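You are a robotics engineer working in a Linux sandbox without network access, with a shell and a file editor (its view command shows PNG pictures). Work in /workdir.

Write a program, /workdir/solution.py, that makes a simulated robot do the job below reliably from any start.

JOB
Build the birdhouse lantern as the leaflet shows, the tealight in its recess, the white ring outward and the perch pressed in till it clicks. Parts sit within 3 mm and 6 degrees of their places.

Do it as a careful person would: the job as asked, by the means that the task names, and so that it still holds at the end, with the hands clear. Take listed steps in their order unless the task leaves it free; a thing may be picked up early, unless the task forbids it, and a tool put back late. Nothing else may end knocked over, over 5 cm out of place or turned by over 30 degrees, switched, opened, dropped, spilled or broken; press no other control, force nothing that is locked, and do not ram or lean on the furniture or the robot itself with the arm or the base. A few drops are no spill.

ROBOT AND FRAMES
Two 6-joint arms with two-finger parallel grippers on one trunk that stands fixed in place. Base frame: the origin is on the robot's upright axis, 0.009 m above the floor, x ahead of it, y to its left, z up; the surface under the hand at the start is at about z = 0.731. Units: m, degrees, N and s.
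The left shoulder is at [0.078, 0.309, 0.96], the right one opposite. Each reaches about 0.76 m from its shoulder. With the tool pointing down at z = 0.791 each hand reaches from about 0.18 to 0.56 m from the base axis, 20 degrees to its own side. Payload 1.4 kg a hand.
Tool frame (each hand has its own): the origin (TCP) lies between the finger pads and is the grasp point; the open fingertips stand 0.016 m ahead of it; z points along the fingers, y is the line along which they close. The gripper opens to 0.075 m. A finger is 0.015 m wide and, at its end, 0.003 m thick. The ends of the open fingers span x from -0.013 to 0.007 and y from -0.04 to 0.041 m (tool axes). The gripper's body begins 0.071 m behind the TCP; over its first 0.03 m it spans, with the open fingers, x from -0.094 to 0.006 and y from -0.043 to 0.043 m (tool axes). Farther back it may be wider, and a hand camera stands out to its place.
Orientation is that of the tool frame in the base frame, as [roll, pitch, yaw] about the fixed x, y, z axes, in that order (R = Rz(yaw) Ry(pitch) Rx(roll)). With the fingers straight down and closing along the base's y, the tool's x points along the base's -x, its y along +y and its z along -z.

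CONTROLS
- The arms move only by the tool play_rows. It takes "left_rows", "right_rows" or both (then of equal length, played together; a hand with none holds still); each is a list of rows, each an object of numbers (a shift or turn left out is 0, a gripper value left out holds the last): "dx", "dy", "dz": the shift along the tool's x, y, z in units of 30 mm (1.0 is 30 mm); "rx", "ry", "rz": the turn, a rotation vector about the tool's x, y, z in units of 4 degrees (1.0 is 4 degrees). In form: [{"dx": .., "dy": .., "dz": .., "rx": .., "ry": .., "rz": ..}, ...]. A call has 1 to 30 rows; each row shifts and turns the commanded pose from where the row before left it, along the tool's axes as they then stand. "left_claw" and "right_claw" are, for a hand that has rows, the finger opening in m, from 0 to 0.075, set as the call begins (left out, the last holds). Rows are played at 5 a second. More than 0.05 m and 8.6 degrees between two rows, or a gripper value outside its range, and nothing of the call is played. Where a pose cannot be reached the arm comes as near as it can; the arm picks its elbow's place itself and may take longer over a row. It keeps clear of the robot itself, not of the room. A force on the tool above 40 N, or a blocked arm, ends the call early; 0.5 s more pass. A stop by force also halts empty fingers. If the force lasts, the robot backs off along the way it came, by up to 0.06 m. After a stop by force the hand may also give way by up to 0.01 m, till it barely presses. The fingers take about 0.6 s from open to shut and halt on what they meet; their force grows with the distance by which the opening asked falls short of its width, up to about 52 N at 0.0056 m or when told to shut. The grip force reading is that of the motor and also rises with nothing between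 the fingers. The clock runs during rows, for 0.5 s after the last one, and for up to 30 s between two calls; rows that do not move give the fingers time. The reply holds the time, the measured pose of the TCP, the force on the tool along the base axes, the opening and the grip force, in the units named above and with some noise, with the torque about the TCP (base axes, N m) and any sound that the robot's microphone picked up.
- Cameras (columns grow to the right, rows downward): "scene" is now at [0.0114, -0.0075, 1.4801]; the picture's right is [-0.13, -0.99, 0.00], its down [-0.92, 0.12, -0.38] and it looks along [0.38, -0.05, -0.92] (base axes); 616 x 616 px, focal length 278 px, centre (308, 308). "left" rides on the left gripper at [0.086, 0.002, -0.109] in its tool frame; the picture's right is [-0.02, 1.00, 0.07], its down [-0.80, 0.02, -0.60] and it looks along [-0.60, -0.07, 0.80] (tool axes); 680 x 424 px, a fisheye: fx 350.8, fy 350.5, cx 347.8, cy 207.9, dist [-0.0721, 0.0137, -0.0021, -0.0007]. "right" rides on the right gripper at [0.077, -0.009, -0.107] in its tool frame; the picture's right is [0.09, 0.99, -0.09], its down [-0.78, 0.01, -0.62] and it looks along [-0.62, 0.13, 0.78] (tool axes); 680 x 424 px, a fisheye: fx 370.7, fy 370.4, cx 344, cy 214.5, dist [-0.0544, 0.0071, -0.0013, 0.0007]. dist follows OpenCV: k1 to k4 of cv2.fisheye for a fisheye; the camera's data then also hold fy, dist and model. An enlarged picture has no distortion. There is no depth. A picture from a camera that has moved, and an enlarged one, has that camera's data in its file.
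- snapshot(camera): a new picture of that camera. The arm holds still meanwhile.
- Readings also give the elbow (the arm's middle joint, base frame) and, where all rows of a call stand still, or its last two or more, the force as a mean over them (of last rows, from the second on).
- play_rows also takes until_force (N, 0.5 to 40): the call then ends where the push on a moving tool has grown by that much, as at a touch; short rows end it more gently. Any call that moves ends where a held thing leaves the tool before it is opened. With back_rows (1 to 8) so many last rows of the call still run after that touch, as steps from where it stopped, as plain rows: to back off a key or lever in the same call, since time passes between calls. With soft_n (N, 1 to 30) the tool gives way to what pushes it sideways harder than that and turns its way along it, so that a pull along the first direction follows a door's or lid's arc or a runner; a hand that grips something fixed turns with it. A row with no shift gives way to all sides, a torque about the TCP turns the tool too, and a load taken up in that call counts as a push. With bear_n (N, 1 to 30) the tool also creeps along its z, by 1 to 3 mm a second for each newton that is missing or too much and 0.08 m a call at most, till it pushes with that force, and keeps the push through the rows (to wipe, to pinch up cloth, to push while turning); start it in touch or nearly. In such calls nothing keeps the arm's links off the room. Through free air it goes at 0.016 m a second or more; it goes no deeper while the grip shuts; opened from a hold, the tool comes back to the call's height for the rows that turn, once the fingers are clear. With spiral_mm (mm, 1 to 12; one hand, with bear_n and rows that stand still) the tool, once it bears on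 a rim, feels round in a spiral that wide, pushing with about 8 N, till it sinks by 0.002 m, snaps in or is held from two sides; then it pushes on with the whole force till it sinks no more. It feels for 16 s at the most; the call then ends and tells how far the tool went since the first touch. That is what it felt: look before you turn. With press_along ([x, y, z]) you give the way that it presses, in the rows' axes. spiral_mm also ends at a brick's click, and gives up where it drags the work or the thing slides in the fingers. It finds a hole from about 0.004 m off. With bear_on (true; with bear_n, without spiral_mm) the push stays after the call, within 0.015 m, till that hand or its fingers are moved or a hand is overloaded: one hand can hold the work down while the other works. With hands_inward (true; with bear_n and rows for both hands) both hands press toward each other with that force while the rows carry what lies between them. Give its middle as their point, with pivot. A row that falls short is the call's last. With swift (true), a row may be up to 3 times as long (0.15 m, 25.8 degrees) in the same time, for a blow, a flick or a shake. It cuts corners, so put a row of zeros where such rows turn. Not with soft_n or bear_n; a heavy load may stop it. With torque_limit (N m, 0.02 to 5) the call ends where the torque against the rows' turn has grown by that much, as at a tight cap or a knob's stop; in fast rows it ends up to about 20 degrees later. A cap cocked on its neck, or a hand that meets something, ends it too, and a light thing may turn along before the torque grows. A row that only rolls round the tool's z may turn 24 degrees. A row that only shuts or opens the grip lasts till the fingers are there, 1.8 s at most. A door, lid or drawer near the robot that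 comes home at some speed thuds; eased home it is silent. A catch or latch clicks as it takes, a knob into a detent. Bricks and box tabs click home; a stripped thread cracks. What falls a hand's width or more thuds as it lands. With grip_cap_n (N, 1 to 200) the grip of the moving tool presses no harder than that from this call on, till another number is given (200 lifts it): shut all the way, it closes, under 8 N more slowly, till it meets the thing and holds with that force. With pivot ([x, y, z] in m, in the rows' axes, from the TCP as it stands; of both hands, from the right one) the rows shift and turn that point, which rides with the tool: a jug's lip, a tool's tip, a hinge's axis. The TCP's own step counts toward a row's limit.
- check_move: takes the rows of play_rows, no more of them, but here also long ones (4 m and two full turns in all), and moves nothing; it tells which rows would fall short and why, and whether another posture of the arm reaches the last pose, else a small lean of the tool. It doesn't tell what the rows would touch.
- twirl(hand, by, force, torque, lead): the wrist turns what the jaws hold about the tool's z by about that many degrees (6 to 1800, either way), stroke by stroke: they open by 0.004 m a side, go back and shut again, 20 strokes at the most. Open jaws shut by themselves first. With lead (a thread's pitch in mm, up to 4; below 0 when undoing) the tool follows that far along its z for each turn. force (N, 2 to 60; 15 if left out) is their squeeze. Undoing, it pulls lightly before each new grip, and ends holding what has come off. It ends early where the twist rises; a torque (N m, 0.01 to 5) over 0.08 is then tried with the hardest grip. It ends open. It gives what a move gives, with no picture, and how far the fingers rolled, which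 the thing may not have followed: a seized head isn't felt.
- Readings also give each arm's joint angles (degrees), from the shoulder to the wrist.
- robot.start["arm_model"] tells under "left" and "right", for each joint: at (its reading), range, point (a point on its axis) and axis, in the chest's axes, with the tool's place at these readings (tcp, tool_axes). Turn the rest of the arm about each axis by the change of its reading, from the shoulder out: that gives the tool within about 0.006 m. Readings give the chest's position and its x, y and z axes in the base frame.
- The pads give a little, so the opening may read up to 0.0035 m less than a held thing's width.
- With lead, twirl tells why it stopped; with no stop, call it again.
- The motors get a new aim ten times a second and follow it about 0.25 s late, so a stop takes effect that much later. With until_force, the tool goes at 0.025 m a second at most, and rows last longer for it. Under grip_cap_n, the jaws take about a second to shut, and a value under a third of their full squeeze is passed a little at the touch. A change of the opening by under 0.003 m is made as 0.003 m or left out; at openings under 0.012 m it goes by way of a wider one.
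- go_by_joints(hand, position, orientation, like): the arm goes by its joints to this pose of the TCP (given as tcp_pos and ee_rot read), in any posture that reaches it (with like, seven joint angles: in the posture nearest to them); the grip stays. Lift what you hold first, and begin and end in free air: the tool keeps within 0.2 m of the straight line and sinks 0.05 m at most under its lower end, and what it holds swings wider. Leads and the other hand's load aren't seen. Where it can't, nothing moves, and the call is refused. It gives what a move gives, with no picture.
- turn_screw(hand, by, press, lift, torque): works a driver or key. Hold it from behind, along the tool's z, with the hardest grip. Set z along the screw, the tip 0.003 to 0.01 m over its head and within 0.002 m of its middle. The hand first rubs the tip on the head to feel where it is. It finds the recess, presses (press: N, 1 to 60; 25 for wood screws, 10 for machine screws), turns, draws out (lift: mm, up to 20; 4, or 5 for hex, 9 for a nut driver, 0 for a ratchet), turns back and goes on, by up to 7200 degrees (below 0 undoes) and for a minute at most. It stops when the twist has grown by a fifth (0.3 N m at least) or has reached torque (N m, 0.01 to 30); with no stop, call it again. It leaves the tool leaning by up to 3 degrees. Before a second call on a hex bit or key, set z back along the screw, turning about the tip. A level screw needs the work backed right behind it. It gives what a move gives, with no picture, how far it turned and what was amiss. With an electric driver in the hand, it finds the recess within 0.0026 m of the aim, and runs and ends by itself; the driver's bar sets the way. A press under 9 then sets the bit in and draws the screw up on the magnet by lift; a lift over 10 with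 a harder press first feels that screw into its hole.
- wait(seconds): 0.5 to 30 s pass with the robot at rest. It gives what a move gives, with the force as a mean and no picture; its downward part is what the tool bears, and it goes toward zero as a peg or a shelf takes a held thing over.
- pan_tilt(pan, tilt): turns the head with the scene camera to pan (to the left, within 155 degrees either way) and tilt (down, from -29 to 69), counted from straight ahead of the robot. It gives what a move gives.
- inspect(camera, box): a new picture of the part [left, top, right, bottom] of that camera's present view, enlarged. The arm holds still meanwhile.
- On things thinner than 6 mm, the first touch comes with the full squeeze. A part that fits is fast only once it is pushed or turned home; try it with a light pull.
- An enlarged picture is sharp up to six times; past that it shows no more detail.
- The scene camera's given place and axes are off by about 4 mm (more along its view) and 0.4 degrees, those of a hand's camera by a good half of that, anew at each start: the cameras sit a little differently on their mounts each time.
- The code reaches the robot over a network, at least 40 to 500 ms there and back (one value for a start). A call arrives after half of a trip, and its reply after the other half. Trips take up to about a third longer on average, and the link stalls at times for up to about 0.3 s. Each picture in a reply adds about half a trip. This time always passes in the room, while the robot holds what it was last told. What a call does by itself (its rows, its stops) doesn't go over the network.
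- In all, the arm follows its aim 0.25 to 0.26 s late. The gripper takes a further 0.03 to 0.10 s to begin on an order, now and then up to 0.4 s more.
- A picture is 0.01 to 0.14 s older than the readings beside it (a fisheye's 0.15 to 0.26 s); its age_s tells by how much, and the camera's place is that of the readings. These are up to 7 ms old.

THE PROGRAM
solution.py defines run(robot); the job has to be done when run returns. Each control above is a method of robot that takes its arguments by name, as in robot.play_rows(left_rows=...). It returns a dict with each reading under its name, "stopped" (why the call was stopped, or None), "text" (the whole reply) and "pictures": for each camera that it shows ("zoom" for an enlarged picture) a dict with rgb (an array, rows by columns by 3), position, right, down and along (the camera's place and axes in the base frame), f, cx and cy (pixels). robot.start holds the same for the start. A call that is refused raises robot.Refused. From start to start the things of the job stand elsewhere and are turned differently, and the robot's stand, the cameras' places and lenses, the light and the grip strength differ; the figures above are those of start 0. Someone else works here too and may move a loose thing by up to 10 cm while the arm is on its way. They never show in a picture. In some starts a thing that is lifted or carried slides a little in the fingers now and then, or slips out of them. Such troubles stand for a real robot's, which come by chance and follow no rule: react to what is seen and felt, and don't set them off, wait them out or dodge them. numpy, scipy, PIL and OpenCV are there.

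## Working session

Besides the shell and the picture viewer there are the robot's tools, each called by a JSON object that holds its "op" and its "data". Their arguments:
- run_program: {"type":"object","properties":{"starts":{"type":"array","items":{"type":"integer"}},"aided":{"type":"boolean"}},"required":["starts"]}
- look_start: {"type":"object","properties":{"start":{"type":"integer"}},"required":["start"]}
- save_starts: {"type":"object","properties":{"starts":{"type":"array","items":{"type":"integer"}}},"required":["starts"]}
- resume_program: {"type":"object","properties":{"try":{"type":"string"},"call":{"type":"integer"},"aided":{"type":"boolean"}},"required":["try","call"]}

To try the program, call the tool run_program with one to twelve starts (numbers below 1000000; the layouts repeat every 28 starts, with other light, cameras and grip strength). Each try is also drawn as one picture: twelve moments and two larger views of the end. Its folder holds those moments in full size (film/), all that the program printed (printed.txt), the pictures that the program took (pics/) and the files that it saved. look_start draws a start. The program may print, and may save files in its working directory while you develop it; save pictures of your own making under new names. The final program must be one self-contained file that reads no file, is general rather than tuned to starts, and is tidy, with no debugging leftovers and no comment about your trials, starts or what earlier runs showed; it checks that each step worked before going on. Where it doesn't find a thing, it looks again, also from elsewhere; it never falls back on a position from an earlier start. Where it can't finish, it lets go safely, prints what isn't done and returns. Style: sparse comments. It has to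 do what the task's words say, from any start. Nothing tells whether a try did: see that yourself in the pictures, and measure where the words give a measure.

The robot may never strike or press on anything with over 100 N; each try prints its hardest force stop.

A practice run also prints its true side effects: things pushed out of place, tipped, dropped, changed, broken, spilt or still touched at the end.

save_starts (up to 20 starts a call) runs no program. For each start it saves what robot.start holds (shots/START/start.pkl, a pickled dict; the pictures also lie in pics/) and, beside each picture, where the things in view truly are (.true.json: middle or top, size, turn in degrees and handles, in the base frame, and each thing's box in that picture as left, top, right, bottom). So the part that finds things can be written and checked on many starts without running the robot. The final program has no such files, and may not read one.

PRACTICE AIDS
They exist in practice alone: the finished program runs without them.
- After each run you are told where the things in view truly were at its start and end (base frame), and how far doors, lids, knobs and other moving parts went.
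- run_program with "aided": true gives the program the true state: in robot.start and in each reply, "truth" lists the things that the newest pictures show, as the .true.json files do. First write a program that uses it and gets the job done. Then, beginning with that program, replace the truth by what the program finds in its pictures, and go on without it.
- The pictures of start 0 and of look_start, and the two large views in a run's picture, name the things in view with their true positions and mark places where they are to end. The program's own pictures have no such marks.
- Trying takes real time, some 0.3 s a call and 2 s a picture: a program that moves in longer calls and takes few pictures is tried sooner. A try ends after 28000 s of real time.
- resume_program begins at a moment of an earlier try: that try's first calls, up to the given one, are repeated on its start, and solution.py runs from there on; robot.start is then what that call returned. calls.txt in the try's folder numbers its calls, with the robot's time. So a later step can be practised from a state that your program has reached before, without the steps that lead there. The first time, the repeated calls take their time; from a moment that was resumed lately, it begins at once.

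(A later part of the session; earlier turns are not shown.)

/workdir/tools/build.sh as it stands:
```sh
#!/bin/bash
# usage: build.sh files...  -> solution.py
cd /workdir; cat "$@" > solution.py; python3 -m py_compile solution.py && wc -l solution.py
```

```bash
cd /workdir && cat exp/hook.py exp/drops.py exp/t2.py; cat tmp/hunt.py; cat tools/ed.py
```

```text
# ================================================================ dev hooks
import pickle, time, traceback, copyreg
np.set_printoptions(precision=4, suppress=True, linewidth=200)
def mm(g): return '[%.1f %.1f %.1f | %.1f %.1f %.1f]'%(*(g[:3]*1000),*(g[3:6]/DEG))
def freeze(o,memo):
    if isinstance(o,(Body,Errors,Site,Job,Planner,Clutter,Survey)):
        if id(o) in memo: return memo[id(o)][0]
        d={'__c':type(o).__name__}; memo[id(o)]=(d,o)
        for k,v in o.__dict__.items():
            if k in('robot','colours','shape','mishaps','unchanged') or k=='tiles' or k=='first_survey' and not memo.get('full'): continue
            d[k]=cv2.imencode('.jpg',v,[1,96,cv2.IMWRITE_JPEG_SAMPLING_FACTOR,cv2.IMWRITE_JPEG_SAMPLING_FACTOR_444] if o.dist is None and (o.f[0]>340 or o.size[0]!=616) else [1,10])[1] if k=='rgb' else freeze(v,memo)
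        return d
    if isinstance(o,(list,tuple)): return type(o)(freeze(v,memo) for v in o)
    if isinstance(o,dict): return {'__d':freeze(list(o.items()),memo)}
    return o
def thaw(d,memo,robot=None):
    if isinstance(d,dict) and '__c' in d:
        if id(d) in memo: return memo[id(d)]
        o=memo[id(d)]=object.__new__(globals()[d['__c']])
        for k,v in d.items():
            if k!='__c': setattr(o,k,thaw(v,memo,robot))
        if isinstance(o,View): View.__init__(o,cv2.imdecode(o.rgb,1),o.seat,o.f,o.centre,o.dist,o.parent)
        if isinstance(o,Part): o.__dict__={**Part(o.kind,o.seat).__dict__,**o.__dict__}
        if isinstance(o,(Arm,Site)): o.robot=robot
        if isinstance(o,Site): o.__dict__.setdefault('clutter',[])
        if isinstance(o,Job): o.mishaps=(Trouble,)
        return o
    if isinstance(d,(list,tuple)): return type(d)(thaw(v,memo,robot) for v in d)
    if isinstance(d,dict): return dict(thaw(d['__d'],memo,robot))
    return d
LOG={'n':0,'calls':0,'t0':time.time(),'job':None}
def wrap_method(cls,name,before=None,after=None):
    old=getattr(cls,name)
    def new(self,*a,**k):
        c=before(self,*a,**k) if before else None
        r=old(self,*a,**k)
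        if after: after(self,r,c,*a,**k)
        return r
    setattr(cls,name,new)
def short(p): return p.kind[:3]+('R' if 'rack' in p.kind else '')+('*' if isinstance(p.parent,Arm) else '')
def hooks():
    import builtins; f=open('log.txt','w'); globals()['print']=lambda *a,**k: builtins.print(*a,**{**k,'file':f,'flush':True})
    def sb(s,*a,**k):
        LOG['n']+=1; pickle.dump(freeze((LOG['job'],a),{}),open('look%03d.pkl'%LOG['n'],'wb')); return [x.T for x in s.arms],{p:p.seat for p in s.parts}
    def sa(s,r,c,views,parts,unsure,*a):
        print(' L%d c%d'%(LOG['n'],LOG['calls']),''.join(v.chain[-1].hand[0] if v.parent else 's' for v in views),' '.join('%s%.0f'%(short(p),q*100) for p,q in r.items()),
              *[x.hand[0]+mm(gap(T,x.T)) for x,T in zip(s.arms,c[0]) if norm(gap(T,x.T)[:3])>.0015],*[short(p)+mm(gap(c[1][p],p.seat)) for p in parts if p in c[1] and (p in unsure or norm(gap(c[1][p],p.seat)[:3])>.0012)])
    wrap_method(Site,'study',sb,sa)
    wrap_method(Site,'register',None,lambda s,r,c,v,*a:r or print('  view dropped',v.chain[-1].hand if v.parent else 'scene'))
    def pa(s,p,c,*a):
        G=p.grasps.T[p.holds]; pit=lambda T:round(np.degrees(np.arctan2(-T[2,0],-T[2,2])))
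        print('PLAN c%d t%.0f cpu%.0f'%(LOG['calls'],time.time()-LOG['t0'],time.process_time()),p.part.kind,'%.1f'%p.cost,p.arm.hand,(p.grasps.contacts[p.holds]*1000).round().tolist(),'pitch',pit(p.part.T@G[0]),pit(p.seat.T@G[-1]),'skew','%d/%d'%tuple(np.round(p.skew/DEG)),'slide',p.slide,(p.seat.seat[:2,3]*1000).round(),'' if p.seat.parent else 'RELAY')
    for name in ('step','review','press'): wrap_method(Job,name,lambda s,*a:pickle.dump(freeze((s,a),{'full':1}),open('job%03d.pkl'%LOG['calls'],'wb')))
    wrap_method(Job,'fetch',lambda s,p:pa(s,p,0))
    wrap_method(Job,'drag',lambda s,arm,root,T,shift:(print('DRAG c%d'%LOG['calls'],root.kind,arm.hand,(shift*1000).round()[:2]),root.T)[1],lambda s,r,c,arm,root,*a:print('dragged',mm(gap(c,root.T))))
    def ha(s,m,c,part,scene): print('HUNT c%d'%LOG['calls'],part.kind,*LOG.pop('sight',[]),*((m.parent and m.parent.kind,(m.middle*1000).round(),'lean %.0f'%(lean_of(m.T)/DEG),'askew'*m.askew) if m else ['NONE']),'%.0fs'%(time.process_time()-c))
    wrap_method(Job,'hunt',lambda *a:time.process_time(),ha)
    def sightings(s,part,old=Survey.sightings):
        LOG.setdefault('sight',[]).append('/')
        for b in old(s,part): LOG['sight'].append('%.0f'%(100*max([q for q,_ in b],default=0))); yield b
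    Survey.sightings=sightings
    wrap_method(Job,'lay_aside',lambda s,a:print('ASIDE c%d'%LOG['calls'],a.load.kind))
    xy=lambda g:'(%.0f %.0f %.0f)'%(*g[:2]*1000,g[5]/DEG)
    wrap_method(Job,'shove',lambda s,p:(print('SHOVE c%d'%LOG['calls'],p.seat.kind,p.part.kind[:3],p.arm.hand[0],'%.1f'%p.cost,xy(gap(s.site.first_places[p.part.chain[-1]].T,p.seat.T))),p.part.chain[-1])[1],lambda s,_,r,p:print('shoved',xy(gap(s.site.first_places[r].T,r.T))))
    def wa(s,r,c,arm,seat,*a,**k):
        part=arm.load; way=way_out(seat); F=np.column_stack([np.cross(Z, way), Z, way]) if part.kind == "perch" else seat.T[:3, :3]
        miss=r
        print('   miss',*(((miss-way*depth_of(seat))@F)*1000).round(1).tolist(),(gap(seat.T, part.T)[3:]@F/DEG).round(1).tolist(),(arm.force@F).round().astype(int).tolist())
    wrap_method(Job,'watch',None,wa)
    wrap_method(Arm,'grip',None,lambda s,r,c,o,*a:o==0 and print('  grip c%d %.1f mm %.1f N'%(LOG['calls'],s.opening*1000,r[s.hand+'_grasp_force'])))
    wrap_method(Job,'__init__',lambda s,*a:LOG.update(job=s))
class Spy:
    def __init__(self,robot): self.r=robot; self.start=robot.start; self.Refused=robot.Refused
    def __getattr__(self,n):
        def call(**k):
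            r=getattr(self.r,n)(**k); LOG['calls']+=1
            if n=='play_rows': LOG.setdefault('trace',{})[LOG['calls']]={**{k:v for k,v in r.items() if k not in('pictures','text')},**{a.hand+'_aim':a.aim for a in LOG['job'].site.arms}}
            odd=[l for l in r['text'].split('\n') if not l.startswith(('time','left_','right_','chest','head','left joints','right joints')) and l.strip()] if n=='play_rows' else []
            if r['stopped'] or odd: print('  !c%d'%LOG['calls'],' '.join(odd).replace('approached as far as the arm can','')[:260])
            return r
        return call
def resumed(robot,path):
    o=thaw(pickle.load(open('/workdir/runs/'+path,'rb')),{},Spy(robot)); job=o[0] if isinstance(o,tuple) else o; LOG['job']=job
    for a in job.site.arms: a.note(robot.start)
    return job
def dump_end(job): pickle.dump(LOG.get('trace'),open('trace.pkl','wb')); pickle.dump(freeze(job,{'full':1}),open('end.pkl','wb')); print('END calls',LOG['calls'],'scale %.3f level %.4f'%(job.site.scale,job.site.level))
def oops():
    import sys; e=sys.exc_info()[1]; print('TROUBLE',e) if isinstance(e,Trouble) else print(traceback.format_exc()[-500:])
def run(robot):
    hooks(); job=Job(Spy(robot)); job.mishaps=(Trouble,); globals().update(MOST_SETBACKS=9,MOST_REPEATS=2)
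    try: job.prepare(); job.build()
    except Exception: oops()
    try: job.stand_down()
    except Exception: oops()
    print('UNDONE',job.undone()); dump_end(job)

# practice of recoveries: lets go of a part half way along a carry
DROPS={11:['low wall','bird'],17:['post','roof'],25:['entrance wall','bird'],26:['tealight','gable wall'],4:['post','low wall'],5:['tealight','perch','bird']}
def which(robot):
    key=lambda s:np.r_[s['left_tcp_pos'][:2],s['right_tcp_pos'][:2],s['head pan, tilt'][0]/100]
    return int(np.argmin([norm(key(robot.start)-key(pickle.load(open(f'/workdir/shots/{n}/start.pkl','rb')))) for n in range(28)]))
def inject(todo):
    def travel(s,arm,T,old=Job.travel):
        if arm.load and arm.load.kind in todo:
            todo.remove(arm.load.kind); path=s.planner.route(arm,T); arm.play(path[:len(path)//2+1])
            print('DROP c%d'%LOG['calls'],arm.load.kind,(arm.load.middle*1000).round())
            load,arm.load=arm.load,None; arm.grip(arm.opening+0.008); arm.grip(0); arm.load=load; arm.play([arm.aim])
        old(s,arm,T)
    Job.travel=travel
def run(robot,old=run):
    inject(list(DROPS.get(which(robot),[]))); old(robot)

def truth(job):
    for cam in ('left','scene'):
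        r=job.site.robot.snapshot(camera=cam); T=r['truth']; T=T['things'] if isinstance(T,dict) and 'things' in T else T
        for t in T:
            if 'teal' in t['name']: return np.array(t['centre'])
def trial(job,a,t,local,force,shift,opening=0,rows=20):
    b=truth(job); out=unit((t.origin-arm_base(a.hand))*(1,1,0)); side=np.cross(Z,out)
    p=t.origin+(out*local[0]+side*local[1]+Z*local[2])/1000; shift=(out*shift[0]+side*shift[1])/1000
    c,T=job.planner.touches(a,p[None],-Z,job.site.things); c=c+3*(T[:,2,1]>0); T=T[c.argmin()]; touch=Body(inverse(t.T)@T,t)
    a.grip(opening); job.travel(a,shifted(T,Z*HOVER))
    for h in (0.008,0.002): job.close_in(a,t); a.steer(shifted(touch.T,Z*h))
    z0=a.read[2,3]; f0=a.force
    if force:
        lead=lead_for(a.hand,a.read,-force*Z)-np.r_[Z,0*Z]*0.003; a.play(nudged(a.aim,np.linspace(0.2,1,5)[:,None]*lead))
    z1=a.read[2,3]; f1=a.force; tip=apply(a.read,Z*FINGERTIP); m=truth(job)
    job.site.picture(a,t.corners)
    a.play(swept(a.hand,a.aim,np.linspace(0,1,rows)[:,None]*shift)); tip=apply(a.read,Z*FINGERTIP)-tip; f2=a.force
    job.site.picture(a,t.corners)
    a.play(nudged(a.aim,np.linspace(0.2,1,5)[:,None]*gap(a.aim,shifted(a.read,Z*0.03))))
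    e=truth(job); t.seat=shifted(t.seat,e-b); F=np.array([out,side,Z])*1000
    print('T',local,force,'cost %.1f dip %.0f ytilt %.0f'%(c.min(),np.degrees(np.arcsin(-T[2,2])),np.degrees(np.arcsin(T[2,1]))),'sank %.1f'%((z0-z1)*1000),f0.round(),f1.round(),f2.round(),'press',(F@(m-b)).round(),'tip',(F@tip).round(),'moved',(F@(e-m)).round())
def run(robot):
    hooks(); job=resumed(robot,'042_start11/job017.pkl'); LOG['calls']=17; a,b=job.site.arms; (t,)=job.site.all_of('tealight')
    try:
        job.make_way(b,job.floor.middle,[]); job.site.look([job.floor,*job.site.all_of('roof'),*job.site.riders(job.site.all_of('post rack')[0])],[a])
        trial(job,a,t,(8,-17,22),0,(0,35))
        trial(job,a,t,(0,-10,18.6),4,(0,-25))
        trial(job,a,t,(0,10,18.6),4,(-20,0))
        trial(job,a,t,(0,10,18.6),2,(0,25))
        trial(job,a,t,(0,10,18.6),2,(-20,0))
    except Exception: oops()
    dump_end(job)
"hunt.py run: replays the first scene hunt of a run from its pictures"
exec(open('/workdir/tools/dev.py').read())
d=rundir(sys.argv[1]); call=int(sys.argv[2])
job=thaw(pickle.load(open(d+'/job%03d.pkl'%call,'rb')),{})[0]; s=job.site
pics=[p for p in sorted(glob.glob(d+'/pics/*.png')) if int(os.path.basename(p).split('_')[0])>call]
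k=next(i for i,p in enumerate(pics) if p.endswith('scene.png')); it=iter(pics[k:k+7])
class R:
    def snapshot(s,**k): return {'pictures':{'scene':loadpic(next(it))}}
    def inspect(s,**k): return {'pictures':{'zoom':loadpic(next(it))}}
s.robot=R()
for a in s.arms: a.seat=tool_at(a.hand, np.array([82 * SIDE[a.hand], -20, 18, -20, 0, 0]) * DEG)
scene=s.recheck()
for part in [p for p in s.parts if p.lost]:
    scene.unchanged=functools.partial(scene.same_as,s.first_survey); t=time.time()
    for b in scene.sightings(part):
        print(part.kind,'%.0fs'%(time.time()-t),*['%.0f%s %s l%.0f;'%(q*100,'A'*m.askew,(m.middle*1000).round(),lean_of(m.T)/DEG) for q,m in b[:1]+best_first(b[1:])[:2]])
def sub(path, old, new):
    path='/workdir/'+path if not path.startswith('/') else path
    s=open(path).read(); assert s.count(old)==1, (path, old[:80], s.count(old)); open(path,'w').write(s.replace(old,new))

def cut(path,a,b,new):
    s=open('/workdir/'+path).read(); assert s.count(a)==1,(a,s.count(a)); i=s.index(a); j=s.index(b,i); open('/workdir/'+path,'w').write(s[:i]+new+s[j:])
J='src/i_job.py'; P='src/h_plan.py'; S='src/g_site.py'; F='src/f_find.py'; R='src/e_robot.py'
```

```bash
cd /workdir && cat src/h_plan.py
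```

```text
# ---------------------------------------------------------------- grasps

def around(a, b, step):
    return [a * np.cos(t) + b * np.sin(t) for t in np.arange(0, 360, step) * DEG]


def mirrored(*holds):
    return [((side * x, side * y, z), *rest) for (x, y, z), *rest in holds for side in ((1, -1) if x or y else (1,))]


def edgewise(x, width, heights):
    return (X, -X), mirrored(*(((x, 0, z), width, 1, 12) for z in heights))


# closing axes, and for each: the point of contact, the width there, how far the fingertips pass it (mm), and a cost
GABLE_FACES = ((Y, -Y), mirrored(((0, 0, 106), 4, 10, 0), ((0, 0, 12), 4, 10, 0.5), ((16, 0, 98), 4, 9, 0.3),
                                 ((31, 0, 91), 4, 9, 0.8), ((32, 0, 60), 4, 9, 0.5), ((32, 0, 20), 4, 9, 0.7)))
HOLDS = {
    "tealight": [(around(X, Y, 15), [((0, 0, 13), 38, 5, 0), ((0, 0, 15.5), 38, 5, 0.1), ((0, 0, 18), 38, 5, 0.3)])],
    "post": [(around(X, Y, 90), [((0, 0, 70), 20, 10, 0), ((0, 0, 56), 20, 6, 0.2), ((0, 0, 38), 20, 6, 0.5),
                                 ((0, 0, 12), 20, 6, 0.5)])],
    "low wall": [((Y, -Y), mirrored(((0, 0, 70), 4, 9, 0), ((0, 0, 11), 4, 10, 0.5), ((14, 0, 72), 4, 8, 0.3),
                                    ((25, 0, 72), 4, 8, 0.8), ((26, 0, 40), 4, 8, 0.5), ((25, 0, 12), 4, 8, 0.7))),
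                 edgewise(25.3, 21.8, (50, 54))],
    "gable wall": [GABLE_FACES, edgewise(29.2, 29.6, (70, 74))],
    "entrance wall": [GABLE_FACES, edgewise(28, 32, (70, 74))],
    "perch": [((Y, -Y), [((-32, 0, 0), 15, 5, 0)])],
    "roof": [((X, -X), mirrored(((0, 0, 69), 16, 8, 0), ((0, 38, 69), 16, 8, 2.5))),
             *((unit([(0.7 * side, 0, 1), (-0.7 * side, 0, -1)]), [((66 * side, 0, 9.7), 4.6, 8, 7)]) for side in (1, -1))],
    "bird": [((Y, -Y), [((3, 0, 29), 13, 8, 0), ((11, 0, 40), 13, 7, 0.5), ((-19, 0, 29), 13, 7, 0.8)]),
             (unit([(0.4, 0, 1), (-0.4, 0, -1)]), [((-16, 0, 27), 15, 4.5, 3)]),
             (unit([(1, 0, -1.2), (-1, 0, 1.2)]), [((5.4, 0, 27.6), 22, 4.5, 2)]), ((X, -X), [((0, 0, 4), 6, 4.5, 3)])],
}
SPARE, STANDOFF, HOVER, SHOWN, LIFT, MOST_RAISE = 0.016, 0.045, 0.022, 0.1, 0.025, 0.0032
# how deep each part goes into its place (mm), and how far it may slide home by itself (m)
DEPTHS = {"tealight": 5.5, "post": 11, "perch": 7, "roof": 14, "bird": 10.4} | dict.fromkeys(WALLS, 80)
SLIDES = {"tealight": (0.0015, 0.003), "roof": (0.002,), "bird": (0.001,)} | dict.fromkeys(WALLS, (0, 0.01, 0.02, 0.03))


class Grasps:
    """The ways to hold a part: tool poses in its frame, with their points of contact, widths and costs.

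    The last one is the present grasp of a part that is held. Those like the flops, which failed, are shunned.
    """

    def __init__(self, part, flops=()):
        turns, points = zip(*((np.column_stack([np.cross(y, z), y, z]), point) for axes, points in HOLDS[part.kind]
                              for y in axes for z in [np.eye(3)[abs(y).argmin()]] for point in points))
        turns = (np.array(turns)[:, None] @ turn(np.arange(0, 360, 10)[:, None] * DEG * Y)).reshape(-1, 3, 3)
        contacts, widths, reach, costs = (np.repeat(np.array(column, float), 36, 0) for column in zip(*points))
        contacts, widths = contacts * part.scale / 1000, widths * part.scale / 1000
        T = pose(contacts + turns[..., 2] * (reach[:, None] / 1000 - FINGERTIP) + turns[..., 0] * 0.002, turns)
        openings = widths + np.where((part.kind in WALLS) & (widths > 0.01), 0.009, SPARE)
        middles, radii = hand_balls(openings)
        gaps = (part.at(np.eye(4)).distance(apply(T, middles)) - radii).min(1)
        k = np.flatnonzero(gaps > np.where(costs >= 2, 0.001, 0.003))
        k = np.r_[k, k[-1]]
        self.T, self.contacts, self.widths, self.openings, self.costs = T[k], contacts[k], widths[k], openings[k], costs[k]
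        if part.held:
            self.T[-1], self.openings[-1] = inverse(part.seat), part.parent.opening + SPARE
            self.contacts[-1] = apply(self.T[-1], Z * 0.008)
        self.shunned = np.zeros(len(k))
        for flop in flops:
            self.shunned += 1.5 * np.exp(-norm(gap(self.T, flop) / np.repeat([0.012, 25 * DEG], 3)) ** 2)

    def skewed(self, part, k, yaw, lean):
        """Tool poses and openings for grasps that turn the part about their contacts and lean it about its foot."""
        T = skewed(part.T @ pose(R=turn(X * lean)) @ self.T[k], apply(part.T, self.contacts[k]), yaw)
        return T, np.minimum(self.openings[k] + 0.057 * abs(yaw) + 2 * abs(lean) * self.contacts[k, 2], WIDE_OPEN)

    def clashes(self, first, second):
        """The cost of two hands on the part at once, for each pair of these grasps."""
        i, j = np.meshgrid(first, second, indexing="ij")
        across = inverse(self.T[first])[:, None] @ self.T[second]
        cost = np.where((across[..., 2, 2] < 0.3) & (norm(self.contacts[i] - self.contacts[j]) > 0.018), 0.0, np.inf)
        for T, own, other in ((across, i, j), (inverse(across), j, i)):
            k = np.isfinite(cost)
            middles, radii = hand_balls(self.openings[other[k]])
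            points, half = apply(T[k], middles), self.openings[own[k], None, None] * Y / 2
            gaps = [part.distance(points - side * half, 0.06) for part, side in zip(hand_parts(0), (1, -1, 0))]
            cost[k] += shortfall((np.min(gaps, 0) - radii).min(1), 0.004, 0.016)
        return cost

    def chains(self, first, last, changes, limit):
        """Promising sequences of grasps with their costs, given the costs of starting and of ending with each."""
        if not changes:
            return [((first + last).min(), [(first + last).argmin()])]
        if first.min() + last.min() >= limit:
            return []
        a, b = (cheapest(costs, 60 // changes ** 2) for costs in (first, last + self.costs))
        if changes == 1:
            stages, cost = (a, b), first[a, None] + self.clashes(a, b)
        else:
            m = np.arange(0, len(self.T) - 1, 2)
            stages, between = (a, m, b), (self.costs + self.shunned)[m]
            cost = (first[a, None] + self.clashes(a, m) + between)[..., None] + self.clashes(m, b)
        cost = cost + (last + self.costs)[b]
        order = np.argsort(cost, axis=None)[np.arange(1, 30) ** 2 // 3 % cost.size]
        return [(cost.flat[k], [stage[i] for stage, i in zip(stages, np.unravel_index(k, cost.shape))]) for k in order]


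@functools.cache
def plain_grasps(kind, scale):
    return Grasps(Part(kind, np.eye(4), scale))


def cheapest(costs, count):
    return np.argsort(costs)[:min(np.isfinite(costs).sum(), count)]


def backed(T, distance):
    """The tool drawn back from T along its fingers and upward."""
    return shifted(T, unit(Z - 1.5 * T[..., :3, 2]) * distance)


def shortfall(value, least, enough):
    """A cost that rises from 0 to 1 as the value falls from enough to least, and is endless below that."""
    return np.where(value < least, np.inf, np.clip((enough - value) / (enough - least), 0, 1) ** 2)


def posture_cost(hand, T):
    room = joint_room(hand, T)
    return 1.5 * shortfall(room, 3 * DEG, 20 * DEG) + 3 * shortfall(room, 3 * DEG, 10 * DEG)


def way_out(seat):
    return -seat.T[:3, 0] if seat.kind == "perch" else Z


def drawn_out(seat, distance):
    """The pose of a part that is this far short of its seat."""
    return shifted(seat.T, way_out(seat) * distance)


def depth_of(part):
    return DEPTHS[part.kind] * part.scale / 1000


def entry_of(seat):
    """The point where a part passes into its place."""
    return drawn_out(seat, depth_of(seat) + 0.005)[:3, 3]


def tool_for(part, seat, distance):
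    """The pose of the tool that holds the part this far short of its seat."""
    return drawn_out(seat, distance) @ inverse(part.seat)


def skewed(T, centre, angle):
    return pose(centre, turn(Z * angle)) @ shifted(T, -centre)


def swept(hand, T, shift):
    """The tool T with its fingertips shifted over the bench. It turns as the arm swings and steepens as it comes nearer."""
    tip = apply(T, Z * FINGERTIP)
    a, b = ((point - arm_base(hand)) * (1, 1, 0) for point in (tip, tip + shift))
    R = turn(np.cross(unit(a), unit(b))) @ turn(np.cross(Z, unit(a)) * 4 * (norm(a) - norm(b))[..., None])
    return pose(tip + shift, R) @ shifted(T, -tip)


def slide_way(A, B):
    """Poses of a thing that slides over the bench from A to B."""
    return nudged(A, np.linspace(0, 1, 5)[:, None] * gap(A, B) * (1, 1, 0, 0, 0, 1))


def attitudes(heading, dip, roll):
    return Rotation.from_euler("ZYZ", np.c_[heading, 90 + dip, roll], degrees=True).as_matrix()


# ---------------------------------------------------------------- plans and routes

HANDOVER_COST, RELAY_COST, DRAG_COST, SHOVE_COST, ASTRAY_COST, STUCK_COST = 3.5, 2.5, 2.5, 3, 14, 40
RELAYED = ("tealight", "perch", "roof")
# the moves from its first place that are tried for a thing: lengths (mm), steps between their directions, and turns (degrees)
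SHOVES = {"post rack": ((18, 36), 30, (9,)), "wall rack": ((18, 36, 90), 30, (10, 21, 45)),
          "floor": ((40, 80), 45, (22,)), "roof": ((50, 90, 130), 30, (25,))}
MOST_RACK_SHIFT, MOST_RACK_TURN, SLOT_PLAY = 0.044, 26 * DEG, 5.5 * DEG


@dataclasses.dataclass
class Plan:
    """How a part gets to a seat: the arm that picks it up, the grasps in turn, and where it changes hands."""

    cost: float
    part: Part
    grasps: Grasps = None
    arm: Arm = None
    holds: tuple = ()
    meetings: tuple = ()
    skew: tuple = (0, 0)
    seat: Part = None
    slide: float = 0.0
    placing: float = 0.0


class Planner:
    def __init__(self, site):
        self.site, self.flops = site, []

    def gaps(self, arm, T, opening, things):
        """The free space around each ball of the arm with its tool at T, and the balls' radii."""
        (middles, radii), (limbs, girths) = hand_balls(opening), limb_balls(arm.hand, T)
        points, radii = np.concatenate([apply(T, middles), limbs[:, 3:]], 1), np.r_[radii, girths[3:]]
        return self.distance(points, things) - radii, radii

    def distance(self, points, things):
        found = points[..., 2] - self.site.level
        for thing in (*things, *self.site.clutter):
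            found = np.minimum(found, thing.distance(points))
        return found

    def cost(self, arm, stations, opening, things):
        """The cost of each way of taking the tool through the stations: endless if out of reach or blocked."""
        cost = np.max([posture_cost(arm.hand, T) for T in stations], 0)
        crowding, opening = np.zeros(len(cost)), np.broadcast_to(opening, len(cost))
        for T in stations:
            k = np.flatnonzero(np.isfinite(cost + crowding))
            if len(k):
                gaps, radii = self.gaps(arm, T[k], opening[k], things)
                crowding[k] = np.maximum(crowding[k], 0.7 * shortfall(gaps[:, radii < 0.005].min(1), 0.0003, 0.004)
                                         + 2.5 * shortfall(gaps[:, radii > 0.005].min(1), 0.004, 0.03))
        return cost + crowding

    def floored(self, T):
        """The tool at T, raised a little if its fingertips would meet the bench."""
        height = apply(T, FINGERTIPS)[..., 2].min(-1) - self.site.level
        return shifted(T, np.clip(0.0014 - height, 0, MOST_RAISE)[..., None] * Z)

    def approach(self, T):
        """The stations of a tool that picks something up at T, or sets it down there."""
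        return [self.floored(T), backed(T, 0.02), backed(T, STANDOFF), shifted(T, Z * LIFT)]

    def skews(self, part):
        """The turns and leans that the shutting fingers may give a part, with their costs. A rack turns along."""
        most, rate = {"tealight": (0, 0), "bird": (20, 0.6), "post": (15, 0.3)}.get(part.kind, (30, 0.3))
        yaws, leans = np.arange(-most, most + 1, 5) * DEG, [0]
        if part.home is not None:
            yaws = [0]
        elif part.parent:
            turned = gap(self.site.first_places[part.parent].T, part.parent.T)[5]
            yaws = yaws[(yaws == 0) | (abs(turned + yaws) < MOST_RACK_TURN)]
            if part.kind in WALLS:
                leans += [side * SLOT_PLAY - part.T[2, 1] for side in (1, -1)]
        return sorted((abs(yaw) / DEG * rate + 8 * abs(lean), (yaw, lean)) for yaw in yaws for lean in leans)

    def picks(self, arm, part, grasps):
        """For each grasp, the cost of picking the part up with it, and the skew that brings it into reach."""
        costs, skews = np.full(len(grasps.T), np.inf), np.zeros((len(grasps.T), 2))
        if part.held:
            costs[-1] = 0 if part.parent is arm else np.inf
            return costs, skews
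        for extra, skew in self.skews(part):
            k = np.flatnonzero((costs > extra) & (extra < costs.min() + 4))
            T, openings = grasps.skewed(part, k, *skew)
            cost = extra + self.cost(arm, self.approach(T), openings, self.site.standing)
            better = cost < costs[k]
            costs[k[better]], skews[k[better]] = cost[better], skew
        return costs + grasps.costs + grasps.shunned, skews

    def places(self, arm, seats, grasps, things):
        """For each grasp, the cost of putting the part in the best of the seats, that seat, and how far it slides."""
        ways, perch = list(itertools.product(seats, SLIDES.get(seats[0].kind, (0,)))), seats[0].kind == "perch"
        costs = np.full((len(ways), len(grasps.T)), np.inf)
        for cost, (seat, slide) in zip(costs, ways):
            k = np.flatnonzero(costs.min(0) > 60 * slide + 0.3)
            T, above = (drawn_out(seat, d) @ grasps.T[k] for d in (slide, depth_of(seat) + HOVER))
            sight = unit(apply(T, arm.lens.seat[:3, 3]) - seat.origin)
            stations = [T, above, backed(T, 0.035)] + [shifted(above, Z * SHOWN)] * perch
            cost[k] = (self.cost(arm, stations, grasps.openings[k] - 0.004, things) + 60 * slide + 0.6 * (1 + T[:, 2, 2])
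                       + (1.5 * (sight @ way_out(seat) < 0.3) if perch else shortfall(norm(sight[:, :2]), -0.1, 0.35)))
        if perch and np.isfinite(costs.min()):
            way, k = np.unravel_index(costs.argmin(), costs.shape)
            costs += self.backing(arm.other, seats[0], [*things, arm.at(ways[way][0].T @ grasps.T[k])])[0]
        return costs.min(0) + grasps.shunned, [ways[k] for k in costs.argmin(0)]

    def touches(self, arm, R, points, way, things):
        """Poses that set the shut fingertips on the points in these attitudes to push that way, with their costs."""
        tips = apply(pose(R=R), FINGERTIPS)
        T = pose(points - tips[np.arange(len(R)), (tips @ way).argmax(1)], R)
        stations = [shifted(T, -way * d) for d in (0.004, HOVER)]
        return self.cost(arm, stations, 0, things) + 0.7 * shortfall(R[:, :, 2] @ way, 0.1, 1) ** 0.5, T

    def backing(self, arm, seat, things):
        """The cost and the pose of setting the shut fingers against the house right behind the perch."""
        R = attitudes(*grid(range(0, 360, 10), range(5, 81, 10), range(0, 360, 20)).T)
< truncated lines 288-333 >
...tions[:, 2:].T))
        points, (middles, radii) = apply(T @ part.seat, part.shape.points * part.scale), hand_balls(arm.opening + SPARE)
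        rise = self.site.level - np.minimum(points[..., 2].min(1), (apply(T, middles)[..., 2] - radii).min(1) - 0.005)
        T, points = shifted(T, rise[:, None] * Z), points[:, ::3] + rise[:, None, None] * Z
        crowded = np.min([thing.distance(points).min(1) for thing in things + self.site.clutter], 0) < 0.015
        cost = 40 * points[..., 2].mean(1) + 20 * (crowded | ~self.site.on_bench(points).all(1))
        cost += self.cost(arm, self.approach(T), arm.opening + SPARE, things)
        if not np.isfinite(cost.min()):
            raise Trouble(f"there is no place for the {part.kind}")
        return part.at(T[cost.argmin()] @ part.seat)

    def plan(self, part, grasps, picks, places):
        """The cheapest way to the seat: straight there, by way of the bench, or changing hands once or twice."""
        best = Plan(np.inf, part)
        for changes, arm in itertools.product(range(1 if part.kind in RELAYED[:2] else 3), self.site.arms):
            (first, skews), (last, ways) = picks[arm], places[arm.other if changes == 1 else arm]
            for cost, holds in grasps.chains(first + HANDOVER_COST * changes, last, changes, best.cost):
                if cost >= best.cost - 0.2:
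                    break
                pairs = zip((arm, arm.other), holds, holds[1:])
                meetings = [self.handover(giver, grasps, a, b) for giver, a, b in pairs]
                cost += sum(extra for extra, _ in meetings)
                if cost < best.cost:
                    best = Plan(cost, part, grasps, arm, holds, [T for _, T in meetings], skews[holds[0]], *ways[holds[-1]])
        picking, placing = (min(costs.min() for costs, _ in ways.values()) for ways in (picks, places))
        if part.kind in RELAYED and best.cost > picking + placing + RELAY_COST:
            best = min(best, self.relay(part, grasps, picks, places), key=lambda plan: plan.cost)
        return dataclasses.replace(best, placing=placing)

    def plans(self, parts, seat_groups):
        """A table of plans for taking each of these like parts to each group of seats."""
        grasps, arms = Grasps(parts[0], self.flops), self.site.arms
        things = [thing for thing in self.site.things if [thing] != parts]
        picks = [{arm: self.picks(arm, part, grasps) for arm in arms} for part in parts]
        places = [{arm: self.places(arm, seats, grasps, things) for arm in arms} for seats in seat_groups]
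        return [[self.plan(part, grasps, pick, place) for place in places] for part, pick in zip(parts, picks)]

    def shifts(self, part):
        """The shifts by which a part can slide over the bench."""
        shifts = np.array([length * way for length in np.arange(0.03, 0.19, 0.03) for way in around(X, Y, 15)])
        points = part.place(part.shape.points)[:, None] + shifts * np.linspace(0, 1, 8)[:, None, None, None]
        others = [thing for thing in self.site.things if thing is not part] + self.site.clutter
        gaps = np.min([thing.distance(points) for thing in others], (0, 2))
        return shifts[(gaps.min(0) >= np.minimum(gaps[0], 0.004)) & self.site.on_bench(part.middle + shifts)]

    def drag(self, part, shift):
        """The cost of sliding a part by a fingertip on its top, with the arm and its first pose.

        The tealight is swept along by its flame, with the side of the finger.
        """
        R = attitudes(*grid(range(-90, 91, 10), range(20, 81, 5), range(0, 360, 20)).T)
        points, slant = np.r_[part.middle[:2], part.place(part.shape.points)[:, 2].max()], 0
        if part.kind == "tealight":
            heading = unit(R[:, :, 2] * (1, 1, 0))
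            slant = heading @ unit(shift)
            points = part.place(Z * 0.0186) + 0.007 * heading - 0.012 * unit(unit(shift) - slant[:, None] * heading)
        options, home = [], part.seat
        for arm in self.site.arms:
            costs, T = self.touches(arm, R, points, -Z, self.site.things)
            costs += 3 * shortfall(-abs(slant), -0.72, -0.3)
            if len(k := cheapest(costs, 200)):
                costs, T = costs[k], T[k]
                lenses = apply(T, arm.lens.seat[:3, 3])
                costs += 3 * np.any([leaflet.hides(part.middle + 0 * lenses, lenses) for leaflet in self.site.leaflets], 0)
                for share in (0.3, 0.6, 1):
                    part.seat = shifted(home, share * shift)
                    costs += self.cost(arm, [shifted(swept(arm.hand, T, share * shift), Z * 0.004)], 0, self.site.things) / 4
                part.seat = home
                options.append((costs.min(), arm, T[costs.argmin()]))
        return min(options, key=lambda option: option[0], default=(np.inf, None, None))

    def burden(self, rack, kind, limit):
        """The cost of emptying a rack, parts of that kind first, as far as it is under the limit.

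        A rack that is far from its first place has to go back before it is empty.
        """
        parts = sorted((part for part in self.site.parts if part.parent is rack), key=lambda part: -part.origin[0])
        step = gap(self.site.first_places[rack].T, rack.T)
        astray = abs(step[5]) > MOST_RACK_TURN or norm(step[:3]) > MOST_RACK_SHIFT
        total = astray * (ASTRAY_COST if parts[1:] else STUCK_COST)
        for part in parts:
            if astray and part.kind != kind:
                total += ASTRAY_COST / 2
            elif total < limit:
                grasps = plain_grasps(part.kind, part.scale)
                total += min(STUCK_COST, *(self.picks(arm, part, grasps)[0].min() for arm in self.site.arms))
        return total

    def handles(self, root):
        """Plans for gripping a thing, or the posts and walls that stand in it, in groups."""
        for part, arm in itertools.product(self.site.riders(root), self.site.arms):
            if part.kind in ("post", "roof", *WALLS):
                grasps = plain_grasps(part.kind, part.scale)
                costs, skews = self.picks(arm, part, grasps)
                if len(best := cheapest(costs, 60)):
                    yield [Plan(costs[k] + 2 * (part.kind == "post"), part, grasps, arm, [k], (), skews[k]) for k in best]

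    def best_handle(self, root, way, handles):
        """The plan for taking the root along the way by the best of the handles."""
        best, home = Plan(np.inf, root), root.seat
        for plans in handles:
            part, grasps, k = plans[0].part, plans[0].grasps, [plan.holds[0] for plan in plans]
            costs = np.array([plan.cost for plan in plans])
            for root.seat in way[2::2]:
                costs += self.cost(plans[0].arm, self.approach(part.T @ grasps.T[k])[::2], grasps.openings[k], self.site.things) / 2
            root.seat = home
            if costs.min() < best.cost:
                best = dataclasses.replace(plans[costs.argmin()], cost=costs.min(), seat=root.at(way[-1]))
        return best

    def shove(self, root, burden, ignored=()):
        """The plan for gripping a thing and sliding it over the bench, if that lessens the burden enough."""
        first, home, handles = self.site.first_places.get(root, root).T, root.seat, list(self.handles(root))
        others = [thing for thing in self.site.things if thing.chain[-1] not in (root, *ignored)] + self.site.clutter
        (lengths, fan, yaws), best, choice = SHOVES[root.kind], burden(np.inf) - SHOVE_COST, None
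        shifts = [0 * X] + [length / 1000 * way for length in lengths for way in around(X, Y, fan)]
        steps = [gap(home, shifted(first @ upright(0 * Z, yaw * DEG), shift))
                 for shift in shifts for yaw in np.r_[0, yaws, np.negative(yaws)]]
        for effort, step in sorted((norm(step * np.repeat([20, 2], 3)), tuple(step)) for step in steps):
            if effort > best:
                break
            way = slide_way(home, nudged(home, np.array(step)))
            gaps = np.min([thing.distance(apply(way, root.shape.points * root.scale)) for thing in others], (0, 2))
            if gaps.min() >= min(gaps[0], 0.004):
                root.seat = way[-1]
                cost, root.seat = effort + burden(best - effort), home
                if cost < best and cost + (plan := self.best_handle(root, way, handles)).cost / 3 < best:
                    best, choice = cost + plan.cost / 3, plan
        return choice

    def escapes(self, arm, q, strays):
        """The posture q, others with the hand higher, nearer, drawn back or swung out, and so many roomy ones."""
        tool, (swing, lift) = tool_at(arm.hand, q), np.eye(6)[:2] * DEG
        inward = unit((arm_base(arm.hand) - tool[:3, 3]) * (1, 1, 0))
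        poses = shifted(tool, np.array([5 * Z, 11 * Z, 16 * Z, 6 * Z + 8 * inward, 14 * (Z + inward), -8 * tool[:3, 2]]) / 100)
        postures = [q, *joints_of(arm.hand, poses[joint_room(arm.hand, poses) > 0])[0], q - 15 * lift, q - 35 * lift,
                    q + (25 * SIDE[arm.hand] - 0.3 * q[0] / DEG) * swing]
        if strays:
            steps = np.random.default_rng(0).normal(0, 16 * DEG, (400, 6))
            steps = steps[joint_room(arm.hand, tool_at(arm.hand, q + steps)) > 0]
            room = [self.clearance(arm, tool_at(arm.hand, q + share * steps)) - 0.04 * share for share in (0.15, 0.4, 0.7, 1)]
            postures += list(q + steps[cheapest(-np.min(room, 0), strays)])
        return postures

    def ways(self, arm, start, goal):
        """Sequences of postures from start to goal, the plain and short ones first."""
        for strays in (0, 6):
            ways = [np.array([start, a, b, goal])
                    for a, b in itertools.product(self.escapes(arm, start, strays), self.escapes(arm, goal, strays))]
            ways += [np.array([start, a, (a + b) / 2 - np.eye(6)[1] * 30 * DEG, b, goal]) for _, a, b, _ in ways]
            yield from sorted(ways, key=lambda way: norm(np.diff(way, axis=0) * (1, 1, 1, 0.5, 0.5, 0.2)).sum())

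    def route(self, arm, T):
        """Commanded poses that take the tool to T clear of everything."""
        trials = []
        for way in self.ways(arm, *(joints_of(arm.hand, read)[0] for read in (arm.aim, arm.setting(T)))):
            path = joint_path(arm.hand, way)
            trials.append((self.safety(arm, path, T), path))
            if trials[-1][0] > 0:
                break
        safety, path = best_first(trials)[0]
        if safety < -0.02:
            raise Trouble(f"no clear way for the {arm.hand} hand")
        return path[1:]

    def clearance(self, arm, T):
        """The free space around the arm and its load for each pose of its tool."""
        things = [thing for thing in self.site.things if thing is not arm.load] + [arm.other]
        gaps = self.gaps(arm, T, arm.opening, things)[0].min(1)
        if arm.load:
            points = apply(T @ arm.load.seat, arm.load.shape.points * arm.load.scale)
            gaps = np.minimum(gaps, self.distance(points, things).min(1))
        return gaps

    def safety(self, arm, path, end):
        """By how much the path keeps more than the wanted distance, which is less near its ends."""
        dense = np.concatenate([nudged(path[:-1], gap(path[:-1], path[1:]) * t)[:, None] for t in (0, 0.5)], 1)
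        dense = np.concatenate([dense.reshape(-1, 4, 4), path[-1:]])
        T = nudged(dense, np.linspace(gap(path[0], arm.T), gap(path[-1], end), len(dense)))
        gaps = self.clearance(arm, T)
        travelled = np.r_[0, np.cumsum(norm(gap(T[:-1], T[1:]) * np.repeat([1, 0.06], 3)))]
        first, last = np.minimum(gaps, 0.7 * gaps)[[0, -1]]
        wanted = np.minimum(first + 0.15 * travelled, last + 0.15 * (travelled[-1] - travelled))
        wanted = np.minimum(wanted - 0.003, 0.03)
        return (gaps - wanted).min() - 0.02 * (gaps < np.minimum(wanted, 0.003)).any()

    def lookout(self, arm, focus, stations):
        """A pose out of the other arm's way from which the arm's camera sees the focus."""
        side, eye = SIDE[arm.hand], self.site.head.origin
        swing, out, up, veer, roll = grid(np.arange(0, 81, 16) * DEG * side, (0.17, 0.24, 0.32), (-0.04, 0.02, 0.09),
                                          (-0.5, 0, 0.5), np.arange(0, 360, 30) * DEG).T
        points = arm_base(arm.hand) + np.c_[out * np.cos(swing), out * np.sin(swing), up]
        z = unit(focus - points)
        y = unit(np.cross(Z, z))
        R = np.stack([np.cross(y, z), y, z], -1) @ turn(roll[:, None] * Z) @ turn(veer[:, None] * X + 0.35 * Y)
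        T = np.concatenate([[arm.T], pose(points, R)])
        cost = posture_cost(arm.hand, T) + 2 * norm(T[:, :3, 3] - focus) + np.r_[-0.4, abs(veer)]
        sight = unit(apply(inverse(T), focus) - arm.lens.seat[:3, 3])
        cost += 5 * ((sight[:, 0] < -0.5) | (sight[:, 0] > -0.12) | (sight[:, 2] < 0.75))
        T, cost = T[np.isfinite(cost)], cost[np.isfinite(cost)]
        lenses = apply(T, arm.lens.seat[:3, 3])
        cost += np.any([part.hides(focus + 0 * lenses, lenses) for part in self.site.parts], 0)
        middles, radii = hand_balls(WIDE_OPEN)
        few, (limbs, girths) = (radii > 0.005) | (np.arange(len(radii)) % 5 == 0), limb_balls(arm.hand, T)
        points, radii = np.concatenate([apply(T, middles[few]), limbs[:, 4:]], 1), np.r_[radii[few], girths[4:]]
        others = np.concatenate([apply(stations, middles[few]), limb_balls(arm.other.hand, stations)[0][:, 7:]], 1)
        cost += 4 * shortfall((KDTree(others.reshape(-1, 3)).query(points)[0] - radii).min(1), 0.06, 0.16)
        cost += 3 * shortfall((self.distance(points, self.site.things) - radii).min(1), 0.02, 0.045)
        for ray in unit(np.r_[stations[:, :3, 3], [focus]] - eye):
            cost += 0.6 * shortfall((norm(np.cross(points - eye, ray)) - radii).min(1) + 0.05, 0, 0.12)
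        if not np.isfinite(cost.min()):
            raise Trouble(f"no free place for the {arm.hand} hand")
        return T[cost.argmin()]


@functools.cache
def meeting_poses(hand):
    """Tool poses at which this hand can offer a part to the other."""
    side = SIDE[hand]
    options = grid((0.32, 0.4), [0], (0.96, 1.03), np.arange(20, 140, 20) * -side, range(-20, 61, 20), range(0, 360, 30))
    T = pose(options[:, :3], attitudes(*options[:, 3:].T))
    return T[(posture_cost(hand, T) < 0.5) & (apply(T, -WRIST_TO_TCP)[:, 1] * side > 0.07)]


def joint_path(hand, postures):
    """Tool poses along straight lines between the postures, no farther apart than a row may be."""
    path = [tool_at(hand, postures[:1])]
    for a, b in zip(postures, postures[1:]):
        poses = tool_at(hand, np.linspace(a, b, 13))
        steps = gap(poses[:-1], poses[1:]) * 12
        count = int(np.ceil(max(norm(steps[:, :3]).max() / 0.04, norm(steps[:, 3:]).max() / (7.5 * DEG)) - 1e-6))
        if count:
            path.append(tool_at(hand, np.linspace(a, b, count + 1)[1:]))
    return np.concatenate(path + [tool_at(hand, postures[-1:])])
```

```bash
cd /workdir && cat tools/brief.sh tmp/surv.py tools/sum.sh; tools/build.sh src/*.py exp/hook.py; (timeout 560 python3 tmp/fake.py 26 > tmp/o1 2>&1 & timeout 560 python3 tmp/fake.py 11 > tmp/o2 2>&1; wait; cat tmp/o1 tmp/o2 | tools/brief.sh)
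```

```text
sed -E 's/ [tplegrb]( [tplegrb])* / /g; s/ sl[12]\)/)/g; s/ [a-z]{2}:[lr]>*[12]\.[0-9]\([^)]*\)//g'
exec(open('/workdir/tools/dev.py').read())
ims=[]; SC={}
wrap_method(Survey,'find',None,lambda s,r,c,kind,*a,**k:SC.update({kind[:4]:'%.2f'%r[0][0]+''.join(['/%.2f'%q for q,p in r if norm(p.middle-r[0][1].middle)>.03][:1])}))
_s=surest
def surest(x,n): SC[n[:4]]='%.2f'%max(e[0] for e in x); return _s(x,n)
for f in sys.argv[1:]:
    t=time.time(); S,L,P,sc,s=load_survey(f); w=S.wide; ps,L=S.kit(w); bad=[]
    for p in ps:
        q=min((q for q in P.values() if q.kind==p.kind),key=lambda q:norm(q.origin-p.origin)); g=gap(q.T,p.T); a=wrap(g[5]/DEG,{**SYMMETRY,'wall rack':180,'post rack':360}.get(p.kind,360))
        if norm(g[:3])>.02 or abs(a)>8: bad.append('%s %.0f/%.0f'%(p.kind,norm(g[:3])*1000,a))
    print(s,'%.3f'%(ps[0].scale/sc),*[k[:2]+v.replace('0.','') for k,v in SC.items()],len(L),'%.0fs'%(time.time()-t),*bad,flush=True)
    pickle.dump([(l.seat,l.scale) for l in L],open(f'tmp/leaf{s%28}.pkl','wb'))
    c=Clutter(S); pickle.dump(c.__dict__,open(f'tmp/clut{s%28}.pkl','wb')); cp=np.c_[c.tree.data,np.full(len(c.tree.data),S.level+.015)]; [cv2.circle(w.rgb,tuple(map(int,u)),0,(0,255,0),-1) for u in w.project(cp).round()]
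    ims.append(overlay(w,L,zoom=1)[150:400,60:560])
mont(ims,'tmp/a.png',3)
#!/bin/bash
# sum.sh <start|folder>... : only plans, setbacks, stops
for s in "$@"; do d=$(ls -d /workdir/runs/*_start$s /workdir/runs/$s 2>/dev/null | tail -1); echo "== $(basename $d)"
python3 - $d/log.txt <<'PY'
import sys,re
out=[];L=0;reach=0
for l in open(sys.argv[1]):
    l=l.rstrip()
    if m:=re.match(r' L(\d+)',l): L=int(m[1])
    elif m:=re.match(r'PLAN c(\d+) t\d+ cpu\d+ (...).*? ([\d.]+) (l|r)\w+ (\[\[.*\]\]) pitch (\S+) (\S+) skew (\S+) slide (\S+)',l):
        out.append('|L%d %s%s %s%s%s'%(L+1,m[2],m[3],m[4],'>'*m[5].count('], ['),(' sk'+m[8] if m[8]!='0/0' else '')+'_'*('RELAY' in l)))
    elif 'out of reach :' in l:
        j=re.search(r'joint (\d)',l); t='J'+(j[1] if j else '?')
        if out[-1]!=t: out.append(t)
    elif l.startswith('  !'):
        t=re.sub(r'stopped in row \d+ \(\w+ hand\): the force on the tool changed by.*got','',l).strip()
        if len(t)>7: out.append(t[:90])
    elif l.startswith(('   miss','   press','  grip','  view','front')): pass
    else: out.append(('@L%d '%L if l.startswith(('Setback','TROUBLE')) else '')+l.strip()[:110])
print(' '.join(out))
PY
done
2684 solution.py
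26 DRAG(tea -106 106) te:l3.2(40,40 sl3) SHOVE(floo by low l0.0: 0 -80 -22) pe:r3.5(0,0) tightl-6 tightl-5 338s
11 DRAG(tea -90 -155) po:l>>9.6(50,50) SHOVE(floo by low r0.0: -80 0 0) pe:l_7.3(-20,-20) pe:l3.0(40,40) 233s
```

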